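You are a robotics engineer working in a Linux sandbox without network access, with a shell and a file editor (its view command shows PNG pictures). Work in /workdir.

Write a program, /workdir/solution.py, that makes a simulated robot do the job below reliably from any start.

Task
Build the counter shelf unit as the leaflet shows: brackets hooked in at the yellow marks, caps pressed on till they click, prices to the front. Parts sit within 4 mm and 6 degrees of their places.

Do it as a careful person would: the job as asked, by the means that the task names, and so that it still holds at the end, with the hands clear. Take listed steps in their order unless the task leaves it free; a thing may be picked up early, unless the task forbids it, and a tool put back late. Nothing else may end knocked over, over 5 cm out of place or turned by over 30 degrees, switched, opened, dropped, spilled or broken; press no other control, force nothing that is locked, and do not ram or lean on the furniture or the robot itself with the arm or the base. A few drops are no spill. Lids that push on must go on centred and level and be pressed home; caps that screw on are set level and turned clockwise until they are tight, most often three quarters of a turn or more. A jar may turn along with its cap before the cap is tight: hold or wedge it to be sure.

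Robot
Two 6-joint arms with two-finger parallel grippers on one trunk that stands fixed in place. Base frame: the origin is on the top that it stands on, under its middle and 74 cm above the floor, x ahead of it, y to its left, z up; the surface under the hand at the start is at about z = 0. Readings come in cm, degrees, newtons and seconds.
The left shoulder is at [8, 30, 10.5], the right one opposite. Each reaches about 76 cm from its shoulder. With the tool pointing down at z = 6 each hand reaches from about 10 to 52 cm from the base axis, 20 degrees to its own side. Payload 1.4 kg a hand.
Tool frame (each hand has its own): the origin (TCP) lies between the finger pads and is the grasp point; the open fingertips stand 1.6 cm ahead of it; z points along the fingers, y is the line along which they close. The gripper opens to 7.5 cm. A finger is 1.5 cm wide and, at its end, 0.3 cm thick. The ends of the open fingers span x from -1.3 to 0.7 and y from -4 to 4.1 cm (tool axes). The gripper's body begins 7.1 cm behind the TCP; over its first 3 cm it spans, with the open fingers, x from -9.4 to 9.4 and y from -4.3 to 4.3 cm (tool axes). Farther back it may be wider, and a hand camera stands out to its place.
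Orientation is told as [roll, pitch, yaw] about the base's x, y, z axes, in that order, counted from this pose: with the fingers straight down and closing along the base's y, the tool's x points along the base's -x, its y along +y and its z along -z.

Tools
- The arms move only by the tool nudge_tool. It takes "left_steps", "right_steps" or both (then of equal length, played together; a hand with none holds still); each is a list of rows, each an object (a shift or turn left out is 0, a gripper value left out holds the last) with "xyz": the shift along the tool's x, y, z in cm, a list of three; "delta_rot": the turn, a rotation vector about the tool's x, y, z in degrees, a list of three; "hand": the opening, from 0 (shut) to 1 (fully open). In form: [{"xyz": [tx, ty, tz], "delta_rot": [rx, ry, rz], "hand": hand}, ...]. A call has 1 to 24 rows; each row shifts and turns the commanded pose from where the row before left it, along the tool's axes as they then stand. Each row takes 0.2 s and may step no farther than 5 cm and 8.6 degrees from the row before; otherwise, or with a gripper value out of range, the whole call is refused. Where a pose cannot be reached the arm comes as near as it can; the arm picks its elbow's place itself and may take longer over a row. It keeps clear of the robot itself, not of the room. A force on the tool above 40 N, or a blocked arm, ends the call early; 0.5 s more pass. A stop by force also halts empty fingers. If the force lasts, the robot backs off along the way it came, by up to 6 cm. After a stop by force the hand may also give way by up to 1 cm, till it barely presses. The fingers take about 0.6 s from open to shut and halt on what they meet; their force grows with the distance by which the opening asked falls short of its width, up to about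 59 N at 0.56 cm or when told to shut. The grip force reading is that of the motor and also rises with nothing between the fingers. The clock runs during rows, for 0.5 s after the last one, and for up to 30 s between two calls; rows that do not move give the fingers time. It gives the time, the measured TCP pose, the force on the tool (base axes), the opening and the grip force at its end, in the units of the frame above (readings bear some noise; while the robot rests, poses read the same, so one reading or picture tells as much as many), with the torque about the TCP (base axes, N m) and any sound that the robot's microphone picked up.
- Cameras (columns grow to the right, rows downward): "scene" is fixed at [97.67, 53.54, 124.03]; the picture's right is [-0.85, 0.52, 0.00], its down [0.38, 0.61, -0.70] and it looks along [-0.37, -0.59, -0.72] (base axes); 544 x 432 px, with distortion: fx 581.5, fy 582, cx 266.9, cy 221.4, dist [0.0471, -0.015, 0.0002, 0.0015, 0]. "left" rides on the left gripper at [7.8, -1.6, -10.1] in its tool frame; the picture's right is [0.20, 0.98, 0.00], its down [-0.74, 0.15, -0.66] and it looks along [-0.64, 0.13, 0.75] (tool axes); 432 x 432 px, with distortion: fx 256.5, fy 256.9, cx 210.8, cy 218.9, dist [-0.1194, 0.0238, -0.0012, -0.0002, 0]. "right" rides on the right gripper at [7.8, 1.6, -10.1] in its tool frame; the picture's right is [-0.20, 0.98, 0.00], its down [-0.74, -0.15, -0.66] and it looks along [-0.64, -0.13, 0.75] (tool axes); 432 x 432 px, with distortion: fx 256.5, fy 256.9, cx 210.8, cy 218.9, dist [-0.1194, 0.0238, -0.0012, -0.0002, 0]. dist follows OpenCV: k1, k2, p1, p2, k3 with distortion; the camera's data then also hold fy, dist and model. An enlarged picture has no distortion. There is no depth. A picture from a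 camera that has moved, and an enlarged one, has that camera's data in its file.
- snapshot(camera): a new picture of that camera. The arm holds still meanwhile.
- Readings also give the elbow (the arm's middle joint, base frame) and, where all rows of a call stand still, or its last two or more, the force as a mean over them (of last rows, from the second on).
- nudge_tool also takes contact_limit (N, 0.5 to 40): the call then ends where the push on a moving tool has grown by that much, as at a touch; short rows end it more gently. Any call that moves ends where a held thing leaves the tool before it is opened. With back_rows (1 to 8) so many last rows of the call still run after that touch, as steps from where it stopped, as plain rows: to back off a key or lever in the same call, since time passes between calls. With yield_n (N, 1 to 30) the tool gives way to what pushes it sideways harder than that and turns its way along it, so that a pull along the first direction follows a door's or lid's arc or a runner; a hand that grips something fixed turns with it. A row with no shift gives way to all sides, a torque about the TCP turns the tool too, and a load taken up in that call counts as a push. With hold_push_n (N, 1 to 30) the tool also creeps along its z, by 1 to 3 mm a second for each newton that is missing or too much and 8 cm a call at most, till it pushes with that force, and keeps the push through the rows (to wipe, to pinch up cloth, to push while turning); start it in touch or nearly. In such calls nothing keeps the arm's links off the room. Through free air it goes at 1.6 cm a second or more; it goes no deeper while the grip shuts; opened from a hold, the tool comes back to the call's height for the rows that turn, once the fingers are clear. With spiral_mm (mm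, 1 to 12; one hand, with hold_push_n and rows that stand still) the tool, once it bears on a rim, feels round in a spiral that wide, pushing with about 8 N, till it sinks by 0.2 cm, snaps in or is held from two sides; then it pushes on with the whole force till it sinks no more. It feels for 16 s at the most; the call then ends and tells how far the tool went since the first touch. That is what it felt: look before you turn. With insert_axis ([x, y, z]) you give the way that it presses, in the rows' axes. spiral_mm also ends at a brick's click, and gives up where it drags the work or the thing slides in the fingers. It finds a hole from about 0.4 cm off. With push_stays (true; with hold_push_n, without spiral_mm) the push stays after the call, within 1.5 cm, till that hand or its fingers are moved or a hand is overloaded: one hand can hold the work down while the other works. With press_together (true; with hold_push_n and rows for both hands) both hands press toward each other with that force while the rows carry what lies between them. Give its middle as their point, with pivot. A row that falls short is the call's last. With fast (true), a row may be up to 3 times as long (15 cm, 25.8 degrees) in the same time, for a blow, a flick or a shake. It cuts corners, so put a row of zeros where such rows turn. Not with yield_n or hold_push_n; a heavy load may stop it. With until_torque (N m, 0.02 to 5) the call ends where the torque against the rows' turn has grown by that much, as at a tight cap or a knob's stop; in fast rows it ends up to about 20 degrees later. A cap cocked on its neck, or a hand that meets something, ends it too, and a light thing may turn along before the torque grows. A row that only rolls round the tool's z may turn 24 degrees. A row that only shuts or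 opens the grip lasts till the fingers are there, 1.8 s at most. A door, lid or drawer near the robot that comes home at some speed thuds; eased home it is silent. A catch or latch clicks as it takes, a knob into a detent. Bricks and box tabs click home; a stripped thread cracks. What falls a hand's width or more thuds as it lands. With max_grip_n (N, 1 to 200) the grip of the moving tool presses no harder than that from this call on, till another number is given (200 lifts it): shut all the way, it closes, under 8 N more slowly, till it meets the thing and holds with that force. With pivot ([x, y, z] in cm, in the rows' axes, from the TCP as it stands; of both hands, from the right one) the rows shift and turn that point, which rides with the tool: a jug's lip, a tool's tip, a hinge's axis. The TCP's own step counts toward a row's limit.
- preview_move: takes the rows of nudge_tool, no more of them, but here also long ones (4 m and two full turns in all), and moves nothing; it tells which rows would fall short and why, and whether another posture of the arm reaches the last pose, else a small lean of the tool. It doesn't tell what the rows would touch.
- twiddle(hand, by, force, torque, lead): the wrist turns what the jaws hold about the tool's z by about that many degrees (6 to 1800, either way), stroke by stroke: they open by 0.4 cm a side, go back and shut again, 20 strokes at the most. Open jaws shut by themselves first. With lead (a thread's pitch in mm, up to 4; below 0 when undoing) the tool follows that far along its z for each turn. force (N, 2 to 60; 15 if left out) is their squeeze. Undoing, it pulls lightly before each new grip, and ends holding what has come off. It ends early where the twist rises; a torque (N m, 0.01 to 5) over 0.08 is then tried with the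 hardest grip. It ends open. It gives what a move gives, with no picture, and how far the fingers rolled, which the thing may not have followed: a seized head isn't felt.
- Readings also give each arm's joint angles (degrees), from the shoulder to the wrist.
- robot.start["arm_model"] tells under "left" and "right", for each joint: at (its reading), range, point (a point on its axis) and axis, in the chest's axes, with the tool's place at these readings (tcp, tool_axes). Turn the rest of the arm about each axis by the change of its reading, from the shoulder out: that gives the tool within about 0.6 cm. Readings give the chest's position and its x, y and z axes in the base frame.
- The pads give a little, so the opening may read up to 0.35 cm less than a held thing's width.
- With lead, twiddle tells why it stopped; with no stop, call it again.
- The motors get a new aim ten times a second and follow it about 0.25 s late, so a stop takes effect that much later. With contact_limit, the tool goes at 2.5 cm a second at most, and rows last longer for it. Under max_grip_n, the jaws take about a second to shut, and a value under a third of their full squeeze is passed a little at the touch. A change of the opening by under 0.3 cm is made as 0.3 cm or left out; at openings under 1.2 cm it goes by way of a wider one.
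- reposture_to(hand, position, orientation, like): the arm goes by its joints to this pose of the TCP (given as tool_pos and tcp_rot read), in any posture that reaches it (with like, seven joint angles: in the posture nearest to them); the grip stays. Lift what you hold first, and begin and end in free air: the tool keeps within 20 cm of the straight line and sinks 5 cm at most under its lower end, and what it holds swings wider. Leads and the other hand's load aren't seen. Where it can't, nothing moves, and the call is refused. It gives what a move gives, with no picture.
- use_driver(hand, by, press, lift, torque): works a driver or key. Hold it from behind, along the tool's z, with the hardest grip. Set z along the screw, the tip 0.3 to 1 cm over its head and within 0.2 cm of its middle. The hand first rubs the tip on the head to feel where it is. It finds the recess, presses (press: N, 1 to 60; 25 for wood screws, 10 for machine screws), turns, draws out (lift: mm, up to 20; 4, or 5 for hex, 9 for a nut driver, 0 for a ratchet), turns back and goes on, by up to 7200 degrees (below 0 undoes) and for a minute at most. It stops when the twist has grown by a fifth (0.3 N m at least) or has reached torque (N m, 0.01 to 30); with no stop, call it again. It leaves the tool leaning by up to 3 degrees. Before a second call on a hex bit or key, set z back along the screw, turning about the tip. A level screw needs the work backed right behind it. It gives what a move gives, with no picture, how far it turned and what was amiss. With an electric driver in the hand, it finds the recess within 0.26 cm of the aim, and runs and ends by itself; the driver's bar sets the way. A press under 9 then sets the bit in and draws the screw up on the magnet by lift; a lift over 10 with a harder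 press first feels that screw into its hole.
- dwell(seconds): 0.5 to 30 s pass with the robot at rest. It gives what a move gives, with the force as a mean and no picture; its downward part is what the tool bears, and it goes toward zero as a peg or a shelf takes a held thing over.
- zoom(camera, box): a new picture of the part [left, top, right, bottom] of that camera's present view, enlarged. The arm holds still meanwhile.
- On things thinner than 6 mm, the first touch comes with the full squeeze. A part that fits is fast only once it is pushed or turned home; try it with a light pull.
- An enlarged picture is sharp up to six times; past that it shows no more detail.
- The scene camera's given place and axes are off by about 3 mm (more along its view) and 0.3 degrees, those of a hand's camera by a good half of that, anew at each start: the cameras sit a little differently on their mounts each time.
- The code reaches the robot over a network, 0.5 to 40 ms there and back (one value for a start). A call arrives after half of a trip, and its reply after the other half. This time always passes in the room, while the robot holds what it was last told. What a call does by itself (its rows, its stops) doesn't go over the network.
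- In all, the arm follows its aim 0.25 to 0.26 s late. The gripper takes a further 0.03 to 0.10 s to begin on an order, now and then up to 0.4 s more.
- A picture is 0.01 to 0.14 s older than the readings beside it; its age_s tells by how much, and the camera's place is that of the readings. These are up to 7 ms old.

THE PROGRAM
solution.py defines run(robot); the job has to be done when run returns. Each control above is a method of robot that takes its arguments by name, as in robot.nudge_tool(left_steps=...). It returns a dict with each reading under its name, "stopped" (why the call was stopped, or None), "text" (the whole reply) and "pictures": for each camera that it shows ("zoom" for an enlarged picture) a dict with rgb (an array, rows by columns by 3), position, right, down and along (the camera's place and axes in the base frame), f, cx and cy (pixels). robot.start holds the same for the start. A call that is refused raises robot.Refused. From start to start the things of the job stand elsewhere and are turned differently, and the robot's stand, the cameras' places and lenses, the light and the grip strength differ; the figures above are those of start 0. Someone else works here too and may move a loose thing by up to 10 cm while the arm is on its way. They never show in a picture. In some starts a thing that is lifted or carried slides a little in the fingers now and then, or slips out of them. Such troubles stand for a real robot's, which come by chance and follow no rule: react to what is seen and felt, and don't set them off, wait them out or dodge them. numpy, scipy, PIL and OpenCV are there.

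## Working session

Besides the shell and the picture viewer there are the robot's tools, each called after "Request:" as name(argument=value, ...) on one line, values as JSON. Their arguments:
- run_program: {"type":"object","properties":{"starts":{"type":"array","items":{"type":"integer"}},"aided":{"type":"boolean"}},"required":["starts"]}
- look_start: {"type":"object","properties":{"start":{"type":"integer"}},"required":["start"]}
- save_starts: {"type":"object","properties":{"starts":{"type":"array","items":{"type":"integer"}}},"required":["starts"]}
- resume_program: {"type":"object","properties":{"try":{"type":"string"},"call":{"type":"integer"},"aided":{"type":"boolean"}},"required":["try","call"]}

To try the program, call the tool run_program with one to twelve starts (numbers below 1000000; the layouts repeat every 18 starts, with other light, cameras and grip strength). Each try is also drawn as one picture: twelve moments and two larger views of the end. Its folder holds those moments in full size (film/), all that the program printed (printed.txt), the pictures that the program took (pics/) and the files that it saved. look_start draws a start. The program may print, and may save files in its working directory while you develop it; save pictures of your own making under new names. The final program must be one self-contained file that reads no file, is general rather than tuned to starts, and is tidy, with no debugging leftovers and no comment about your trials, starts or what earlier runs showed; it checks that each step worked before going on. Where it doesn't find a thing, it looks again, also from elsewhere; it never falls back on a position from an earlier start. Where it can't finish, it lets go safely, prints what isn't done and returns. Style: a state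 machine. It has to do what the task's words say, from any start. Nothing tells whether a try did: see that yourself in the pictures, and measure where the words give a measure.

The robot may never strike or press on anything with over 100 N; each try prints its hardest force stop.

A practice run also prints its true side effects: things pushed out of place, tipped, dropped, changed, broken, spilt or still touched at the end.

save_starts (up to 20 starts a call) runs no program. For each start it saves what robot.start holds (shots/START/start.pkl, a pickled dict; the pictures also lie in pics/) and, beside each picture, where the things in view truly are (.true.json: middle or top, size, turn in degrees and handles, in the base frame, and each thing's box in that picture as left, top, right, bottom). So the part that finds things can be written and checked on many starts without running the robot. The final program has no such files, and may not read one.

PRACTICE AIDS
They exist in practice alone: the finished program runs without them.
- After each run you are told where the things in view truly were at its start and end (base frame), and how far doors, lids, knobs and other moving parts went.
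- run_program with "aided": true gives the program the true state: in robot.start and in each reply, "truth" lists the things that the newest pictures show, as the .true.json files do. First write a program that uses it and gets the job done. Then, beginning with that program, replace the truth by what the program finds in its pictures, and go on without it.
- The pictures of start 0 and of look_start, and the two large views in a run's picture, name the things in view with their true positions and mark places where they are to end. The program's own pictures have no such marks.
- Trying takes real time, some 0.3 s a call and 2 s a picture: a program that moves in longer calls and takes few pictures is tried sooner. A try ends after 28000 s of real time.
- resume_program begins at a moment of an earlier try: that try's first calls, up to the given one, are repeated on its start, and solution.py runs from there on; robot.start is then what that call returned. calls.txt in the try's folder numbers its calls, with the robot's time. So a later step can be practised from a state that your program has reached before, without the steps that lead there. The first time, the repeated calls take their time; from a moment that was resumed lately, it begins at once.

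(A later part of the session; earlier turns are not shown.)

```bash
cd /workdir; cat src/25_parts.py src/30_world.py src/75_site.py src/80_hands.py
```

```text
def mirrored(outline):
    return [(s * a, b) for s in (-1, 1) for a, b in outline]


def base_shape():
    y, z, socket = (-13.46, 13.46), (0, 5.06), (-7.68, -4.72)
    ridge = [box((-8.48, socket[0]), y, z), box((socket[1], -4), y, z), box(socket, y, (0, 4.8))]
    ridge += [box(socket, span, z) for span in ((y[0], -12.59), (-9.41, 9.41), (12.59, y[1]))]
    plate = box((-4, 8.48), y, (0, 2.53))
    return Shape([plate] + ridge, blocks=[plate, box((-8.5, -4), y, z)])


def upright_shape():
    y, z = (-1.4, 1.4), (0, 26)
    spigot = np.r_[ring(0.445, 26), ring(0.445, 26.75), ring(0.3, 26.9)]
    marks = [(np.array([(1.3, s * a, h + b) for a, b in ((0.47, 0), (1.12, 0), (1.12, 1.88), (0.47, 1.88))]), np.eye(3)[0])
             for s in (-1, 1) for h in (6.56, 9.56, 18.56, 21.56)]
    return Shape([box((-0.56, 1.3), y, z), box((-1.3, -0.96), y, z), box((-0.96, -0.56), (-0.7, 0.7), z), spigot], marks,
                 [box((-1.3, 1.3), y, z), spigot])


def bracket_shape():
    y = (-0.15, 0.15)
    solids = [prism([(0, 0), (9, 0), (9, -1.54), (1.9, -5.2), (0, -5.2)], 1, y),
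              box((9, 11.06), y, (-1.54, 0)), box((10.58, 11.06), y, (0, 0.6))]
    for z in (0, -3):
        head = [(-0.39, 0), (-0.88, 0), (-1.03, -0.15), (-1.03, -1.17), (-0.85, -1.36), (-0.53, -1.36), (-0.39, -1.05)]
        solids += [box((-0.39, 0), y, (z - 0.66, z)), prism(np.add(head, (0, z)), 1, y)]
    return Shape(solids, blocks=[box((-1, 4), y, (-5.2, 0)), box((4, 7), y, (-3.8, 0)), box((7, 11), y, (-2, 0)), solids[2]])


def shelf_shape():
    plate = box((-5.1, 5.1), (-12.4, 12.4), (0, 0.24))
    lip = prism([(4.85, 0.24), (5.1, 0.24), (5.1, 2.3), (5.0, 2.45), (4.95, 2.45), (4.85, 2.3)], 1, (-12.15, 12.15))
    sides = [box((-5.1, 5.1), (s * 12.15, s * 12.4), (0.24, 2.44)) for s in (-1, 1)]
    ribs = [prism(mirrored([(10.67, 0), (10.67, -0.3), (10.2, -0.8)]), 0, (-4.57, -2.97)), box((3.02, 4.2), (-8.6, 8.6), (-0.8, 0))]
    return Shape([plate, lip, *sides, *ribs])


def tray_shape():
    solids = [box((-1.6, 11.56), (-13.24, 13.75), (0, 0.49)), box((9.57, 11.37), (-13.04, 2.95), (0.49, 4.2)),
              box((-0.8, 3.9), (-13.04, 2.95), (0.49, 1.1))]
    cheeks = [box((9.57, 11.37), 1.16 - 4.2 * k + s * np.array((0.24, 0.6)), (4.2, 5)) for k in range(4) for s in (-1, 1)]
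    return Shape(solids + cheeks, blocks=solids)


# Each part has its front towards x. The rack holds uprights, panels and rails, the tray brackets, the board shelves.
SHAPES = {
    'base': base_shape(),
    'upright': upright_shape(),
    'panel': Shape([prism(mirrored([(9.9, 0), (10.2, 0.3), (10.2, 6.7), (9.9, 7)]), 0, (-0.15, 0.15))]),
    'cap': Shape([np.r_[ring(1.47, 0), ring(1.47, 1.43)]]),
    'bracket': bracket_shape(),
    'shelf': shelf_shape(),
    'rail': Shape([box((-0.46, 0.46), (-11.79, 11.79), (-2.6, 0))]),
    'rack': Shape([box((-12.5, 12.5), (-10.53, 5.66), (0, 2)), box((-12.5, 12.5), (5.66, 10.68), (0, 4))]),
    'tray': tray_shape(),
    'board': Shape([box((-12.2, 12.2), (-12.95, 12.95), (0, 0.65))]),
    'leaflet': Shape([prism([(0, 0), (-16, 26), (-16.5, 25.7), (-0.7, 0)], 1, (-21.5, 21.5))],
                     blocks=[box((-20, -k), (-22, 22), (0, 1.65 * k + 1.65)) for k in range(16)]),
    'pole': Shape([box((-30, x), (-y, y), (0, z)) for x, y, z in ((5.5, 5.5, 5), (3.5, 4, 12), (1, 3, 18), (-1, 3, 90))]),
    'mount': Shape([box((-3.8, 3.8), (-10, 10), (0, 0.5))], blocks=[box((-3.8, 3.8), (-11, 11), (0, 6.5))]),
    'clutter': Shape([box((-15, 15), (0, 30), (0, 11))]),
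    'wall': Shape([box((-25, -19), (-150, 150), (0, 100)), box((-19, 13), (-150, 150), (74, 100))]),
}
WEIGHTS = {'upright': 2.0, 'panel': 0.5, 'cap': 0.1, 'bracket': 0.4, 'shelf': 1.0, 'rail': 0.3}  # newtons
HOMES = {'upright 1': ('rack', at(2, 8.28, 0.4)), 'upright 2': ('rack', at(-8, 8.28, 0.4)),
         **{f'panel {k + 1}': ('rack', at(0, -2.24 - 3.3 * k, 0.4) @ turn(2, 90)) for k in range(3)},
         **{f'rail {k + 1}': ('rack', at(0, 1.08 + 3.2 * k, 2.98) @ turn(2, 90)) for k in range(2)},
         **{f'bracket {k + 1}': ('tray', at(0, 1.16 - 4.2 * k, 5.8)) for k in range(4)},
         **{f'shelf {k + 1}': ('board', at(6.2 - 12.4 * k, 0, 1.45)) for k in range(2)}}


def kind_of(name):
    return name.split()[0]


def shape_of(name):
    return SHAPES[kind_of(name)]


# ---------------------------------------------------------------- what is known of the world

def spread(tilt, yaw, across, up):
    return np.array([tilt, tilt, yaw, across, across, up], float)


def body_twists(T):
    """How a body moves for a unit of each of its own six steps: turn (radians) and shift about the origin."""
    turns = np.radians(T[:3, :3].T)
    return np.block([[turns, np.cross(T[:3, 3], turns)], [np.zeros((3, 3)), T[:3, :3].T]]).T


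def bend_terms(q):
    """What the four middle joints' angles owe to bending under weight and to backlash, 6 x 8."""
    torques = weight_torques(Arm(at()).links(q))
    return np.c_[np.diag(torques)[:, 1:5], np.diag(np.tanh(torques / 0.05))[:, 1:5]]


BEND, BEND_SPREAD = np.array([[0.05, 0.04, 0.35, 0.4, 0.23, 0.2, 0.16, 0.14], [0.02, 0.03, 0.12, 0.15, 0.08, 0.08, 0.07, 0.06]])
ZEROS_SPREAD = np.array([0.8, 0.5, 0.5, 2.2, 2.2, 2.6])
PLAY = np.array([0.17, 0.15, 0.15, 0.25, 0.25, 0.3])


class World:
    """One Kalman filter over the things' poses, the cameras' mounts and the arms' joint errors.

    A pose's unknowns are a twist in its bearer's axes, so that what pictures cannot tell stays unknown as the estimates move.
    """

    def __init__(self):
        self.value, self.slot, self.parent = {}, {}, {}
        self.cov = np.zeros((0, 0))
        self.joints, self.opening = {}, {}

    def put(self, name, value, sigma, parent=None):
        """Take up a value, forgetting what was known of it."""
        if name not in self.slot:
            self.slot[name] = slice(len(self.cov), len(self.cov) + len(sigma))
            self.cov = np.pad(self.cov, (0, len(sigma)))
        slot = self.slot[name]
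        self.value[name], self.parent[name] = np.array(value, float), parent
        self.cov[slot], self.cov[:, slot] = 0, 0
        self.loosen(name, sigma)

    def loosen(self, name, sigma, about=None):
        """Add doubt, in the thing's own axes or in those of another pose."""
        root = np.diag(sigma)
        if self.value[name].ndim == 2:
            root = body_twists(self.value[name] if about is None else inv(self.pose(self.parent[name])) @ about) @ root
        self.cov[self.slot[name], self.slot[name]] += root @ root.T

    def loosen_together(self, names, sigma):
        """Add one common doubt to several poses that nothing bears."""
        root = np.zeros((len(self.cov), 6))
        for name in names:
            root[self.slot[name]] = body_twists(at()) * sigma
        self.cov += root @ root.T

    def observe(self, name, point, sigma):
        """Take up that the origin of a pose lies at this point."""
        T, twists = self.frame(name)
        slopes = twists[3:] + np.cross(twists[:3].T, T[:3, 3]).T
        gain = self.cov @ slopes.T @ inv(slopes @ self.cov @ slopes.T + sigma ** 2 * np.eye(3))
        self.shift(gain @ (point - T[:3, 3]))
        self.cov = self.cov - gain @ slopes @ self.cov

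    def fade(self, name, keep, sigma):
        """Let a zero-mean unknown keep only that share of its value."""
        slot = self.slot[name]
        self.value[name] = self.value[name] * keep
        self.cov[slot] *= keep
        self.cov[:, slot] *= keep
        self.loosen(name, sigma * np.sqrt(1 - keep ** 2))

    def swap(self, first, second):
        for table in (self.value, self.slot, self.parent):
            table[first], table[second] = table[second], table[first]

    def shift(self, step):
        for name, value in self.value.items():
            own = step[self.slot[name]]
            self.value[name] = value @ screw(np.linalg.solve(body_twists(value), own)) if value.ndim == 2 else value + own

    def things(self):
        return [name for name in self.value if kind_of(name) in SHAPES]

    def riders(self, bearer):
        """All that a hand or a thing bears."""
        return [rider for name in self.things() if self.parent[name] == bearer for rider in [name] + self.riders(name)]

    def arm(self, hand):
        return Arm(self.value[hand + ' foot'], self.value[hand + ' zeros'])

    def give(self, hand, read):
        """By how much the joints bend and wobble at these readings."""
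        return bend_terms(read) @ self.value[hand + ' bend'] + self.value[hand + ' play']

    def posture(self, hand):
        return self.joints[hand] + self.give(hand, self.joints[hand])

    def frame(self, name):
        """The pose of a thing, tool or camera, and its twist for a unit of each unknown."""
        if name is None:
            return np.eye(4), np.zeros((6, len(self.cov)))
        if name in SIDE:
            poses, twists = self.arm(name).links(self.posture(name)), self.frame(name + ' foot')[1]
            twists[:, self.slot[name + ' play']] = twists[:, self.slot[name + ' zeros']] = joint_twists(poses)
            twists[:, self.slot[name + ' bend']] = joint_twists(poses) @ bend_terms(self.joints[name])
            return poses[6], twists
        T, twists = self.frame(self.parent[name])
        twists[:, self.slot[name]] = body_twists(T) / np.diag(body_twists(at()))
        return T @ self.value[name], twists

    def pose(self, name):
        if name in SIDE:
            return self.arm(name).tool(self.posture(name))
        return np.eye(4) if name is None else self.pose(self.parent[name]) @ self.value[name]

    def balls(self, hand):
        """Centres and radii of the balls that fill an arm."""
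        return place_balls(arm_balls(hand, self.opening[hand]), self.arm(hand).links(self.posture(hand)))

    def hidden(self, eye, points):
        """Which points a thing or an arm hides from the eye."""
        hidden = np.zeros(len(points), bool)
        for name in self.things():
            back = inv(self.pose(name))
            hidden[~hidden] = shape_of(name).hides(carry(back, eye), carry(back, points[~hidden]))
        for hand in self.joints:
            centres, radii = self.balls(hand)
            apart = norm(centres - eye) > 6
            centres, radii, rays = centres[apart] - eye, 1.15 * radii[apart], points[~hidden] - eye
            along = unit(rays) @ centres.T
            hit = (norm(centres) ** 2 - along ** 2 < radii ** 2) & (along > 0) & (along < norm(rays)[:, None])
            hidden[~hidden] = hit.any(1)
        return hidden


# ---------------------------------------------------------------- where to build

SITE = at(22)  # midway between the arms


def ground_gap(poses, shape, T):
    """The gap on the table between the base, in each of these poses, and a shape in the pose T."""
    own, other = box(*zip(SHAPES['base'].low[:2], SHAPES['base'].high[:2]), (0,)), carry(T, shape.bounds)
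    gaps = []
    for frame in (poses, np.broadcast_to(flat(T), poses.shape)):
        a, b = (inv(frame) @ P @ np.c_[points, np.ones(len(points))].T for P, points in ((poses, own), (np.eye(4), other)))
        gaps.append(np.maximum(a.min(-1) - b.max(-1), b.min(-1) - a.max(-1))[..., :2].max(-1))
    return np.max(gaps, 0)


def cheapest_cells(tolls, start, goal):
    """The cheapest chain of neighbouring cells through a grid of tolls, or None."""
    steps = box(*[(-1, 0, 1)] * 3).astype(int)
    costs = np.full(tolls.shape, 1e9)
    costs[goal] = 0
    for _ in range(sum(tolls.shape)):
        costs = np.minimum(costs, tolls + grey_erosion(costs, structure=-norm(steps).reshape(3, 3, 3)))
    costs, cells = np.pad(costs, 1, constant_values=1e9), [np.array(start)]
    while tuple(cells[-1]) != goal:
        ahead = costs[tuple((cells[-1] + steps + 1).T)] + norm(steps)
        if ahead.min() > 1e8:
            return None
        cells.append(cells[-1] + steps[ahead.argmin()])
    return cells


def way_to_site(world):
    """How far the rack must give, and the poses by which the base then slides to its site."""
    start, rack = world.pose('base'), world.pose('rack')
    yaws = np.linspace(yaw_of(start), 0, int(abs(yaw_of(start)) / 3) + 2)
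    xs, ys = np.arange(19.5, max(start[0, 3] + 5, 25), 0.5), np.linspace(1.2 * start[1, 3], 0, int(abs(start[1, 3]) * 1.6) + 2)
    poses = np.array([[at(x, y) for y in ys] for x in xs]) @ turn(2, yaws)[:, None, None]
    fixed = {name: ground_gap(poses, shape_of(name), world.pose(name)) for name in world.things()
             if not {name, world.parent[name]} & {'base', 'rack', 'wall'}}
    goal = (len(yaws) - 1, np.abs(xs - SITE[0, 3]).argmin(), len(ys) - 1)
    for (margin, berth), shift in itertools.product(((1.0, 3.3), (0.2, 1)), range(15)):  # the hand needs a berth round the shoulder
        gaps = np.min([ground_gap(poses, SHAPES['rack'], rack @ at(shift))] + [gap - berth * ('mount' in name) for name, gap in fixed.items()], 0)
        needed = np.minimum(margin, np.minimum(norm(poses[..., :2, 3] - start[:2, 3]) - 2, norm(poses[..., :2, 3] - poses[goal][:2, 3])) / 8)
        cells = cheapest_cells(np.where(gaps > needed, 6 / gaps.clip(0.1, 3), 1e9),
                               (0, np.abs(xs - start[0, 3]).argmin(), np.abs(ys - start[1, 3]).argmin()), goal)
        if cells:
            return shift, [poses[tuple(cell)] for cell in cells[:0:-3][::-1]]
    raise Trouble('there is no room to slide the base')


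# ---------------------------------------------------------------- handling things

MATES = {'upright': box((-1.3, 1.3), (-1.4, 1.4), (0,)), 'panel': box((0,), (-10, 10), (0,)), 'cap': box((0,), (0,), (0,)),
         'bracket': box((-1,), (0,), (-0.5, -3.5)), 'shelf': box((-4, 4), (-11, 11), (0,)), 'rail': box((0,), (-11, 11), (-2.6,))}
EFFORTS = ((0, 0), (0.4, 0.2), (0.6, 0.35), (0.7, 0.5), (1.5, 0.3), (3, 0.3))  # newtons of push, and width of feeling round
GRIP_TORQUE = 10  # N cm that the pads bear before a part swings between them
DRAG = {'base': 13, 'rack': 4}
RELIEF = {'base': 11 * UP, 'rack': 0 * UP}  # the hand bears part of the heavy base's weight


class Hands(Eyes):
    """What the hands can do with a thing."""

    def move_to(self, hand, T):
        self.travel(hand, self.world.arm(hand).posture(T))

    def set_fingers(self, hand, opening):
        """Open or shut the empty fingers, where they meet nothing."""
        world = self.world
        if abs(opening - world.opening[hand]) > 0.25:
            if min(Space(world, hand, width).gap(world.posture(hand)) for width in np.linspace(world.opening[hand], opening, 5)) < 1:
                self.rest(hand)
            self.grip(hand, opening)

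    def reach(self, hand, name, grasp, opening=None):
        """Bring the fingers to a thing, looking at it on the way."""
        world = self.world
        self.set_fingers(hand, GRASPS[kind_of(name)].opening(grasp) if opening is None else opening)
        approach = inv(world.pose(name)) @ way_out(world, hand, world.pose(name) @ grasp)
        self.move_to(hand, world.pose(name) @ approach)
        for share in (0.45, None):
            self.look(name, [hand] + ['scene'] * bool(share), size=0.7)
            if share:
                self.settle(hand, world.pose(name) @ between(grasp, approach, share), within=0.12)
        aims = [world.pose(name) @ grasp @ at(y=side) for side in (0, -0.25, 0.25)]
        room = Space(world, hand, ignore=[name]).clearance(world.arm(hand).posture(np.array(aims)), 0.7)
        self.glide(hand, aims[room.argmax()])

    def holds(self, hand, name, grasp):
        width = GRASPS[kind_of(name)].width(grasp)
        return max(width - 0.4, 0.1) < self.world.opening[hand] < width + 0.3

    def take_hold(self, hand, name, grasp):
        self.grip(hand, 0)
        if not self.holds(hand, name, grasp):
            raise Trouble(f'the {hand} hand did not get the {name}')

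    def let_go(self, hand):
        """Stop pushing, open and draw back."""
        self.relax(hand)
        self.grip(hand, min(1.3 * self.world.opening[hand] + 1.3, 7.5))
        self.glide(hand, way_out(self.world, hand, self.world.pose(hand)))

    def slide(self, hand, name, way):
        """Slide a thing over the table through these poses, pushing as hard as its friction turns out to need."""
        world, shape, drag = self.world, shape_of(name), DRAG[name]
        hold, feet = inv(world.pose(name)) @ world.pose(hand), shape.bounds[::2]
        for goal in way:
            for _ in range(6):
                moves = carry(goal, feet) - carry(world.pose(name), feet)
                if norm(moves).max() < 1.0:
                    break
                push = np.mean([force_at(foot, drag * unit(move)) for foot, move in zip(carry(goal, feet), moves)], 0)
                self.glide(hand, goal @ hold, push=push + force_at((goal @ hold @ PAD)[:3, 3], RELIEF[name]))
                T = flat(world.pose(hand) @ inv(hold))
                world.value[name] = at(*((world.pose(hand) - T @ hold) @ PAD)[:2, 3]) @ T
                lag = ((carry(goal, feet) - carry(world.pose(name), feet)) * unit(moves)).sum(1).mean()
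                drag = np.clip(drag + 1.5 * lag, 1, DRAG[name] + 10)
            else:
                raise Trouble(f'the {name} does not slide')
        world.loosen(name, spread(0, 2, 0.5, 0))

    def slider(self, name, way, poses, opening=5):
        """The hand and grasp that take a thing farthest along a way, and how many of its poses they reach."""
        world, options = self.world, []
        moving = [name] + world.riders(name)
        forces = DRAG[name] * unit(np.diff([T[:3, 3] for T in way], axis=0)) + RELIEF[name]
        for hand in SIDE:
            arm, body = world.arm(hand), Space(world, hand, opening, self.kit() + ['leaflet'], alone=True, floor=-10)
            body.arm = RECKONED[hand]  # the robot refuses orders that would take it into itself
            room = Space(world, hand, opening, moving, alone=True).room((np.array(way)[:, None] @ poses)[:, :, None])
            room[0] = Space(world, hand, 1.4 * opening, [name], alone=True).room(way[0] @ poses[:, None])
            orders, harder = (np.array([strained(arm, T @ poses, size * force) for T, force in zip(way, [forces[0], *forces])])
                              for size in (1, 1.5))
            strain = np.abs(orders - arm.posture(np.array(way)[:, None] @ poses)).max(-1)
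            fine = np.minimum.accumulate((room > 0.4) & (strain < MOST_STRAIN) & [body.clearance(q) > 0.3 for q in orders])
            room = np.minimum(room, [body.gap(q) + 1 for q in harder]) + RNG.uniform(0, 0.5, len(poses))
            merit = fine.sum(0) + ((0.4 * room - 0.1 * strain) * fine).sum(0) / fine.sum(0).clip(1)
            options.append((merit.max(), hand, poses[merit.argmax()], fine.sum(0)[merit.argmax()]))
        _, hand, grasp, count = max(options)
        if count < 2:
            raise Trouble(f'no hand can slide the {name}')
        self.rest(OTHER[hand])
        return hand, grasp, count

    def tool_way(self, name):
        return way_of(self.world, name) @ inv(self.world.value[name])

    def misses(self, name, goal):
        """How far each of a part's mating points is from where it would be at the goal."""
        mates = MATES[kind_of(name)]
        return carry(goal, mates) - carry(self.world.pose(name), mates)

    def feel(self, name, goal, direction, force, width):
        """Push the held part on while it circles round the goal, outward and back in, so that it finds a gap or comes unstuck."""
        hand, hold = self.world.parent[name], inv(self.world.value[name])
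        mates = carry(goal, MATES[kind_of(name)])
        middle, k = mates.mean(0), np.arange(1, 21)
        sides = np.c_[np.cos(0.9 * k), np.sin(0.9 * k)] @ [goal[:3, 1], np.cross(direction, goal[:3, 1])] * np.sin(k * np.pi / 20)[:, None]
        twists = 2.5 * width * norm(sides) * np.sin(1.45 * k)
        poses = [at(*middle) @ screw(np.r_[twist * direction, width * side]) @ at(*-middle) @ goal @ hold for twist, side in zip(twists, sides)]
        pushes = [force_at(middle, force * (direction + 0.5 * side)) for side in sides]
        self.follow(hand, self.world.arm(hand).posture(np.array(poses)), pushes, 0.5)

    def advance(self, name, start, end):
        """Work the held part along a straight leg of its way, with more effort where it sticks."""
        world = self.world
        hand, hold = world.parent[name], inv(world.value[name])
        length, direction, level = norm((end - start)[:3, 3]), unit((end - start)[:3, 3]), 0
        levers = np.cross(carry(inv(hold @ PAD), MATES[kind_of(name)]), direction @ (end @ hold)[:3, :3])[:, 1]

        def short():
            return (self.misses(name, end) @ direction).max()

        for _ in range(40):
            before = short()
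            if before < 0.2 + 0.06 * level or level == len(EFFORTS):
                break
            stride = 0.15 if level else np.clip(length - before - 1, 0.45, 3)
            goal = at(*-direction * max(before - stride, 0)) @ end
            if level:
                force, width = EFFORTS[level]
                self.feel(name, goal, direction, min(force, GRIP_TORQUE / max(np.abs(levers).max(), 1)), width)
            else:
                self.glide(hand, goal @ hold, 0.08, shake=1.0)
            level = level + 1 if before - short() < max(0.7 * min(stride, before) - 0.15, 0.15 + 0.1 * bool(level)) else 0

    def set_down(self, hand, name, origin):
        """Put a held part back where it came from or, failing that, on a free part of the table."""
        world = self.world
        spots = [at(*RNG.uniform((15, -60), (40, 30)), -shape_of(name).low[2]) @ turn(2, RNG.uniform(0, 360)) for _ in range(2000)]
        ways = np.array([[at(z=z) @ T @ inv(world.value[name]) for z in (LIFT[kind_of(name)], 0.1)] for T in [origin] + spots])
        room = np.r_[10 * Space(world, hand, ignore=[name]).room(ways[:1]), Space(world, hand, floor=-0.5).room(ways[1:])]
        if room.max() > 0.1:
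            self.move_to(hand, ways[room.argmax(), 0])
            self.settle(hand, ways[room.argmax(), 0])
            self.advance(name, *ways[room.argmax()] @ world.value[name])
        world.put(name, world.pose(name), spread(1, 1, 0.1, 0.1))
        self.let_go(hand)
```

```bash
cd /workdir; cat src/50_plan.py src/60_motion.py
```

```text
# ---------------------------------------------------------------- keeping clear

CORNERS = {1: 1.4, 2: 0.8, 3: 0.3}  # how far the links' corners stand out of their balls


def fill_with_balls(shape, T):
    """Balls that fill a shape in the pose T."""
    balls = []
    for low, high in shape.blocks:
        radius = (high - low).min() / 2
        rows = [np.linspace(a + radius, b - radius, int((b - a - 2 * radius) / 1.8 + 1.99)) for a, b in zip(low, high)]
        balls += [(*centre, radius) for centre in carry(T, box(*rows))]
    return np.array(balls)


class Space:
    """The room as one arm meets it, with what that hand carries. Alone, it meets only the other arm's shoulder."""

    def __init__(self, world, hand, opening=None, ignore=(), alone=False, floor=0):
        self.arm, self.floor = world.arm(hand), floor
        self.balls = arm_balls(hand, world.opening[hand] if opening is None else opening)
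        self.balls[6][:, 3] -= (1 - norm(self.balls[6][:, :3]) / 10).clip(0, 0.8)  # the fingertips need less room
        names = [name for name in world.things() if name not in ignore]
        load = [fill_with_balls(shape_of(name), world.value[name]) for name in names if world.parent[name] == hand]
        self.balls[6] = np.concatenate([self.balls[6]] + load)
        self.corners = np.concatenate([np.full(len(balls), CORNERS.get(link, 0)) for link, balls in self.balls.items()])
        self.things = [(shape_of(name), world.pose(name)) for name in names if world.parent[name] != hand]
        centres, radii = world.balls(OTHER[hand])
        self.other = (centres[:1], radii[:1] + 2) if alone else (centres, radii + (radii > 2))

    def gap(self, q, enough=2.5):
        """The least gap, up to enough, for each of the postures."""
        centres, radii = place_balls(self.balls, self.arm.links(np.atleast_2d(q)))
        upper, gripper = len(self.balls[1]), len(self.balls[6])
        own = norm(centres[:, :upper:2, None] - centres[:, None, -gripper:]) - radii[:upper:2, None] - radii[-gripper:]
        radii = radii + self.corners
        gaps = np.minimum(centres[..., 2] - radii - self.floor, enough)
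        lows, highs = np.moveaxis(centres, 2, 0) - radii - enough, np.moveaxis(centres, 2, 0) + radii + enough

        def close_to(points, margin=0):
            return np.nonzero(((lows < points.max(0)[:, None, None] + margin) & (highs > points.min(0)[:, None, None] - margin)).all(0))

        for shape, T in self.things:
            near = close_to(carry(T, shape.extent))
            if len(near[0]):
                gaps[near] = np.minimum(gaps[near], shape.distance(carry(inv(T), centres[near])) - radii[near[1]])
        near = close_to(self.other[0], self.other[1].max())
        if len(near[0]):
            gaps[near] = np.minimum(gaps[near], (cdist(centres[near], self.other[0]) - self.other[1]).min(1) - radii[near[1]])
        gaps[:, :upper] *= 3  # the upper arm strays least
        return np.minimum(gaps[:, 2:].min(1), own.min((1, 2)) - 0.5)

    def clearance(self, q, enough=2.5):
        """The same, where three degrees to a joint's limit count as a cm."""
        return np.minimum(self.gap(q, enough), joint_margin(q) / 3)

    def room(self, ways, enough=2.5):
        """The least clearance along each of the ways; a way is a row of tool poses."""
        q = self.arm.posture(ways)
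        gaps = np.minimum(joint_margin(q).min(-1) / 3, enough)
        for k in range(q.shape[-2]):
            live = gaps > 0
            if live.any():
                gaps[live] = np.minimum(gaps[live], self.clearance(q[live][:, k], enough))
        return gaps

    def route(self, start, goal, wanted):
        """Postures from start to goal with straight, clear ways between them, or None."""
        ends = np.array([start, goal])
        at_ends = self.clearance(ends) - 0.15

        def advance(a, b):
            way = np.linspace(a, b, int(np.abs(b - a).max() / 2) + 2)
            need = np.minimum((at_ends + 0.04 * np.abs(way[:, None] - ends).max(2)).min(1), wanted)
            for k in range(0, len(way), 16):
                blocked = np.flatnonzero(self.clearance(way[k:k + 16], wanted) < need[k:k + 16])
                if len(blocked):
                    return way[max(k + blocked[0] - 2, 0)], False
            return b, True

        if advance(start, goal)[1]:
            return [start, goal]
        trees = [[(start, None)], [(goal, None)]]
        for attempt in range(1200):
            aim = (ends[attempt // 2 % 2] + RNG.normal(size=6) * RNG.choice([10, 25, 50])).clip(LOW + 6, HIGH - 6)
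            for tree in trees[::1 if attempt % 2 else -1]:
                node = min(tree, key=lambda n: norm(n[0] - aim))
                aim, arrived = advance(node[0], aim)
                if not arrived and norm(aim - node[0]) < 1:
                    break
                tree.append((aim, node))
            if arrived:
                break
        else:
            return None
        path = []
        for node in (trees[1][-1][1], trees[0][-1]):
            while node:
                path.append(node[0])
                node = node[1]
            path.reverse()
        for _ in range(60):
            if len(path) < 3:
                break
            i, j = sorted(RNG.choice(len(path) - 1, 2, replace=False))
            a, b = (path[k] + RNG.random() * (path[k + 1] - path[k]) for k in (i, j))
            if advance(a, b)[1]:
                path[i + 1:j + 1] = [a, b]
        return path


def way_out(world, hand, T, length=5.0, towards=None):
    """The end of the clearest short way from the tool pose T, best of all one that leaves nothing between the fingers."""
    steps = RNG.normal(size=(160, 6)) * np.repeat([(0, 0, 0, 1, 0, 1), (0, 12, 0, 1, 0, 1), (0, 0, 0, 1, 0.4, 1), (6, 8, 6, 1, 0.5, 1)], 40, 0)
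    wish = -UP if towards is None else towards @ T[:3, :3]
    steps[0] = 0
    steps[:, 3:] = length * unit(steps[:, 3:] + wish)
    ways = np.array([[T @ screw(share * step) for share in np.linspace(0.1, 1, 8)] for step in steps])
    q = world.arm(hand).posture(ways)
    gaps, margins = Space(world, hand).gap(q.reshape(-1, 6)).reshape(len(q), -1), joint_margin(q)
    merits = gaps.min(1) + 0.5 * gaps.clip(None, 0.7).mean(1) + 0.3 * Space(world, hand, 0).gap(q[:, -1])
    merits += 0.5 * margins.clip(None, 1).mean(1) + 0.03 * margins[:, -1].clip(None, 6)
    return ways[np.argmax(merits + 0.1 * unit(steps[:, 3:]) @ wish - 0.005 * norm(steps[:, :3])), -1]


def postures_to_see(world, hand, target, distances, room=3.3, floor=0):
    """Free postures in which the hand's camera has the target in view between these distances."""
    count = 80000
    cameras = random_turns(count)
    seen = unit(RNG.uniform((-0.5, -0.55, 1), (0.5, -0.15, 1), (count, 3))) * RNG.uniform(*distances, (count, 1))
    cameras[:, :3, 3] = target - np.einsum('nij,nj->ni', cameras[:, :3, :3], seen)
    q = world.arm(hand).posture(cameras @ inv(HAND_CAMERA[hand]))
    q = q[np.argsort(-np.minimum(joint_margin(q), 100 - np.abs(q[:, 0])).clip(None, 12))[:600]]
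    gaps = Space(world, hand).clearance(q, 4) + np.minimum(world.arm(hand).tool(q)[:, 2, 3] - floor, 0)
    return q[gaps > min(gaps.max() - 0.7, room)]


# ---------------------------------------------------------------- moving and looking

FRICTION = np.array([0.2, 0.1, 0.1, 0.2, 0.3, 0.28])  # degrees that a joint trails its order
LOAD_FRICTION = np.array([0, 0.07, 0.075, 0.27, 0.1, 0])  # and more for each N m that it bears
COMPLIANCE = np.degrees(0.01 / np.array([80, 80, 80, 12, 12, 12]))  # degrees per N cm
MOST_STRAIN = 17  # a joint that is held back by much more than this counts as blocked
MOST_LAG = 3  # in free air a joint never stays this far behind
SHAKE = np.array([1, 1, -1, 1, -1, 1])


class Trouble(Exception):
    """A step did not go as it should."""


def read_joints(reply, hand):
    """The joint readings, sharpened by the finer reading of the tool's place."""
    j, s = reply[hand + '_joint angles'], -SIDE[hand]
    q = np.array([s * j[0], j[1], j[3], j[4], s * (j[5] - 90), s * j[6]])
    places = RECKONED[hand].tool(q + np.r_[np.zeros((1, 6)), np.eye(6)])[:, :3, 3]
    slopes = places[1:] - places[0]
    return q + slopes @ np.linalg.solve(slopes.T @ slopes + 0.1 * np.eye(3), reply[hand + '_tool_pos'] - places[0])


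def row_lengths(postures, hand):
    """The steps between postures, as shares of what one row may do."""
    steps = np.diff(RECKONED[hand].tool(postures), axis=0)
    turns = np.degrees(norm(steps[:, :3, :3].reshape(-1, 9)) / np.sqrt(2))
    return np.maximum.reduce([norm(steps[:, :3, 3]) / 4, turns / 8.4, np.abs(np.diff(postures, axis=0)).max(1) / 10])


def strained(arm, poses, force):
    """The postures to order, so that the tool in each of these poses pushes with that force."""
    q = arm.posture(poses)
    work = arm.tool(q[:, None] + np.r_[np.zeros((1, 6)), np.eye(6)])[..., :3, 3] @ force
    return q + COMPLIANCE * np.degrees(work[:, 1:] - work[:, :1])


def force_at(point, force):
    return np.r_[np.cross(point, force), force]


class Rig:
    """The robot's controls, in terms of joint angles, and the world's record of where the arms are."""

    def __init__(self, robot):
        self.world = world = World()
        self.robot, self.order, self.clicked = robot, {}, False
        self.sag, self.push = dict.fromkeys(SIDE, np.zeros(6)), dict.fromkeys(SIDE, np.zeros(6))
        scene = robot.start['pictures']['scene']
        world.put('scene camera', axes_pose(*(scene[k] for k in ('position', 'right', 'down', 'along'))), spread(0.3, 0.3, 0.3, 0.6))
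        self.lens = {camera: View(camera + ' camera', picture) for camera, picture in robot.start['pictures'].items()}
        for hand, arm in RECKONED.items():
            world.put(hand + ' foot', arm.foot, np.array([0.25, 1, 0, 1.2, 0.6, 0.4]))
            world.put(hand + ' zeros', np.zeros(6), ZEROS_SPREAD)
            world.put(hand + ' bend', BEND, BEND_SPREAD)
            world.put(hand + ' play', np.zeros(6), np.zeros(6))
            world.put(hand + ' camera', HAND_CAMERA[hand], spread(0.2, 0.2, 0.15, 0.25), hand)
            for x, z in ((40, 11), (25, 5), (35, 25)):  # an arm's readings are set true for the tool pointing down ahead of it
                world.joints[hand] = arm.posture(at(x, arm.foot[1, 3], z) @ DOWN)
                world.observe(hand, (x, arm.foot[1, 3], z), 0.12)
            world.loosen(hand + ' play', PLAY)
            world.joints[hand] = self.order[hand] = read_joints(robot.start, hand)
        self.take(robot.start)

    def take(self, reply):
        self.reply = reply
        for hand in SIDE:
            q = read_joints(reply, hand)
            self.world.fade(hand + ' play', np.exp(-np.abs(q - self.world.joints[hand]).max() / 25), PLAY)
            self.world.joints[hand], self.world.opening[hand] = q, reply[hand + '_opening']
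        return reply

    def call(self, control, **arguments):
        try:
            reply = getattr(self.robot, control)(**arguments)
        except self.robot.Refused as refusal:
            raise Trouble(f'{control} was refused: {refusal}') from refusal
        self.clicked |= any(line.startswith('heard') and ('snap' in line or 'click' in line) for line in reply['text'].splitlines())
        return reply

    def anchor(self, hand, q):
        """Order a posture close by outright, so that the rows after it count from a known pose."""
        T, s = RECKONED[hand].tool(q), -SIDE[hand]
        angles = Rotation.from_matrix((T @ DOWN)[:3, :3]).as_euler('xyz', degrees=True)
        like = np.array([s * q[0], q[1], 0, q[2], q[3], s * q[4] + 90, s * q[5]])
        self.take(self.call('reposture_to', hand=hand, position=T[:3, 3].tolist(), orientation=angles.tolist(), like=like.tolist()))
        self.order[hand] = q

    def send(self, hand, rows):
        reply = self.take(self.call('nudge_tool', **{hand + '_steps': rows}))
        if reply['stopped'] or 'out of reach' in reply['text']:
            self.order[hand], self.push[hand] = self.world.joints[hand], np.zeros(6)
            if not reply['stopped']:
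                self.anchor(hand, self.world.joints[hand] + self.sag[hand])
            raise Trouble(f'the {hand} arm stopped: {reply["stopped"] or "out of reach"}')

    def play(self, hand, postures):
        """Order the postures, one row for each unless the step is too long for a row."""
        postures = np.vstack([self.order[hand], np.clip(postures, LOW + 0.3, HIGH - 0.3)])
        counts = row_lengths(postures, hand).astype(int) + 1
        postures = np.concatenate([np.linspace(a, b, n + 1)[1:] for a, b, n in zip(postures, postures[1:], counts)])
        for batch in np.array_split(postures, -(-len(postures) // 24)):
            poses = RECKONED[hand].tool(np.vstack([self.order[hand], batch]))
            steps = [unscrew(inv(a) @ b).tolist() for a, b in zip(poses, poses[1:])]
            self.order[hand] = batch[-1]
            self.send(hand, [{'delta_rot': step[:3], 'xyz': step[3:]} for step in steps])

    def follow(self, hand, rows, pushes, shake):
        """Take the arm through postures, one a row, each with its push (torque about the origin, force).

        Each joint is ordered ahead by its sag, its friction and its load; shaking keeps it from sticking.
        """
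        world, last, orders = self.world, self.world.joints[hand], []
        for q, push in zip(rows, pushes):
            poses = world.arm(hand).links(q)
            aim = q - world.give(hand, q - world.give(hand, q))
            friction = FRICTION + LOAD_FRICTION * np.abs(weight_torques(poses))
            for name in world.riders(hand):
                push = push + force_at(carry(poses[6] @ world.value[name], shape_of(name).middle), WEIGHTS[kind_of(name)] * UP)
            strain = COMPLIANCE * np.degrees(push @ joint_twists(poses))
            rest = aim + self.sag[hand] + strain / max(np.abs(strain).max() / MOST_STRAIN, 1)
            orders.append(rest + friction * (np.tanh((aim - last) / 0.04) + shake * SHAKE * (-1) ** len(orders)))
            last = aim
        self.push[hand] = pushes[-1]
        self.play(hand, orders + [orders[-1], rest])
        return last - world.joints[hand]

    def drive(self, hand, path, pace=0.9, space=None, push=np.zeros(6), shake=0.0):
        """Take the arm along a path of postures, slowly where the space is tight, building up a push on the way."""
        path = [self.world.posture(hand), *path]
        fine = np.concatenate([np.linspace(a, b, int(np.abs(b - a).max()) + 2) for a, b in zip(path, path[1:])])
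        if space:
            pace = pace * (space.clearance(fine[1:], 4) / 4).clip(0.2)
        count = np.r_[0, np.cumsum(row_lengths(fine, hand) / pace + 1e-9)]
        times = np.linspace(0, count[-1], int(count[-1]) + 2)[1:]
        rows = np.stack([np.interp(times, count, column) for column in fine.T], 1)
        lacking = np.maximum(1 - np.arange(1, len(rows) + 1) / min(len(rows), 4), 0)
        return self.follow(hand, rows, push - np.outer(lacking, push - self.push[hand]), shake)

    def glide(self, hand, T, pace=0.25, **options):
        """Move the tool straight to T."""
        path = self.world.arm(hand).posture(np.array([between(self.world.pose(hand), T, share) for share in np.linspace(0.1, 1, 10)]))
        if joint_margin(path).min() < -4:
            raise Trouble(f'the {hand} arm cannot reach')
        return self.drive(hand, path.clip(LOW, HIGH), pace, **options)

    def relax(self, hand):
        """Stop pushing."""
        if self.push[hand].any() or np.abs(self.order[hand] - self.world.joints[hand]).max() > MOST_LAG:
            self.glide(hand, self.world.pose(hand))

    def learn_sag(self, hand, lag, gain):
        """Take up how far the arm fell short in what should be free air."""
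        if np.abs(lag).max() > MOST_LAG:
            self.relax(hand)
            raise Trouble(f'something holds the {hand} arm back')
        self.sag[hand] = (self.sag[hand] + gain * lag.clip(-1, 1)).clip(-1.5, 1.5)

    def settle(self, hand, T, points=((0, 0, 0),), within=0.1):
        """In free air, bring the tool to T, till these points of it are that close to their places."""
        for gain in (0.7, 0.5, 0.4, 0.4, 0.3, 0.3):
            if norm(carry(T, points) - carry(self.world.pose(hand), points)).max() < within:
                break
            self.learn_sag(hand, self.glide(hand, T), gain)

    def travel(self, hand, q):
        """Go to the posture q round whatever is in the way."""
        space, start = Space(self.world, hand), self.world.posture(hand)
        path = space.route(start, q, 2.5) or space.route(start, q, 1.2) or space.route(start, q, 0.3)
        if not path:
            raise Trouble(f'the {hand} arm has no clear way')
        self.learn_sag(hand, self.drive(hand, path[1:], space=space), 0.7)

    def grip(self, hand, opening):
        if abs(opening - self.world.opening[hand]) > 0.25:
            self.send(hand, [{'hand': float(min(opening / 7.5, 1))}] * 3)

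    def snapshot(self, camera):
        return View(camera + ' camera', self.call('snapshot', camera=camera)['pictures'][camera])

    def zoom(self, camera, points, rim=10):
        """An enlarged view of the points."""
        lens = self.lens[camera]
        pixels = lens.pixels(carry(inv(self.world.pose(camera + ' camera')), points)).clip(0, lens.size)
        low, high = pixels.min(0) - rim, pixels.max(0) + rim
        half = lens.size / 2 * np.clip(((high - low) / lens.size).max(), 1 / 6, 0.99)
        middle = np.clip((low + high) / 2, half, lens.size - 1 - half)
        corners = [int(v) for v in np.r_[middle - half, middle + half]]
        return View(camera + ' camera', self.call('zoom', camera=camera, box=corners)['pictures']['zoom'])
```

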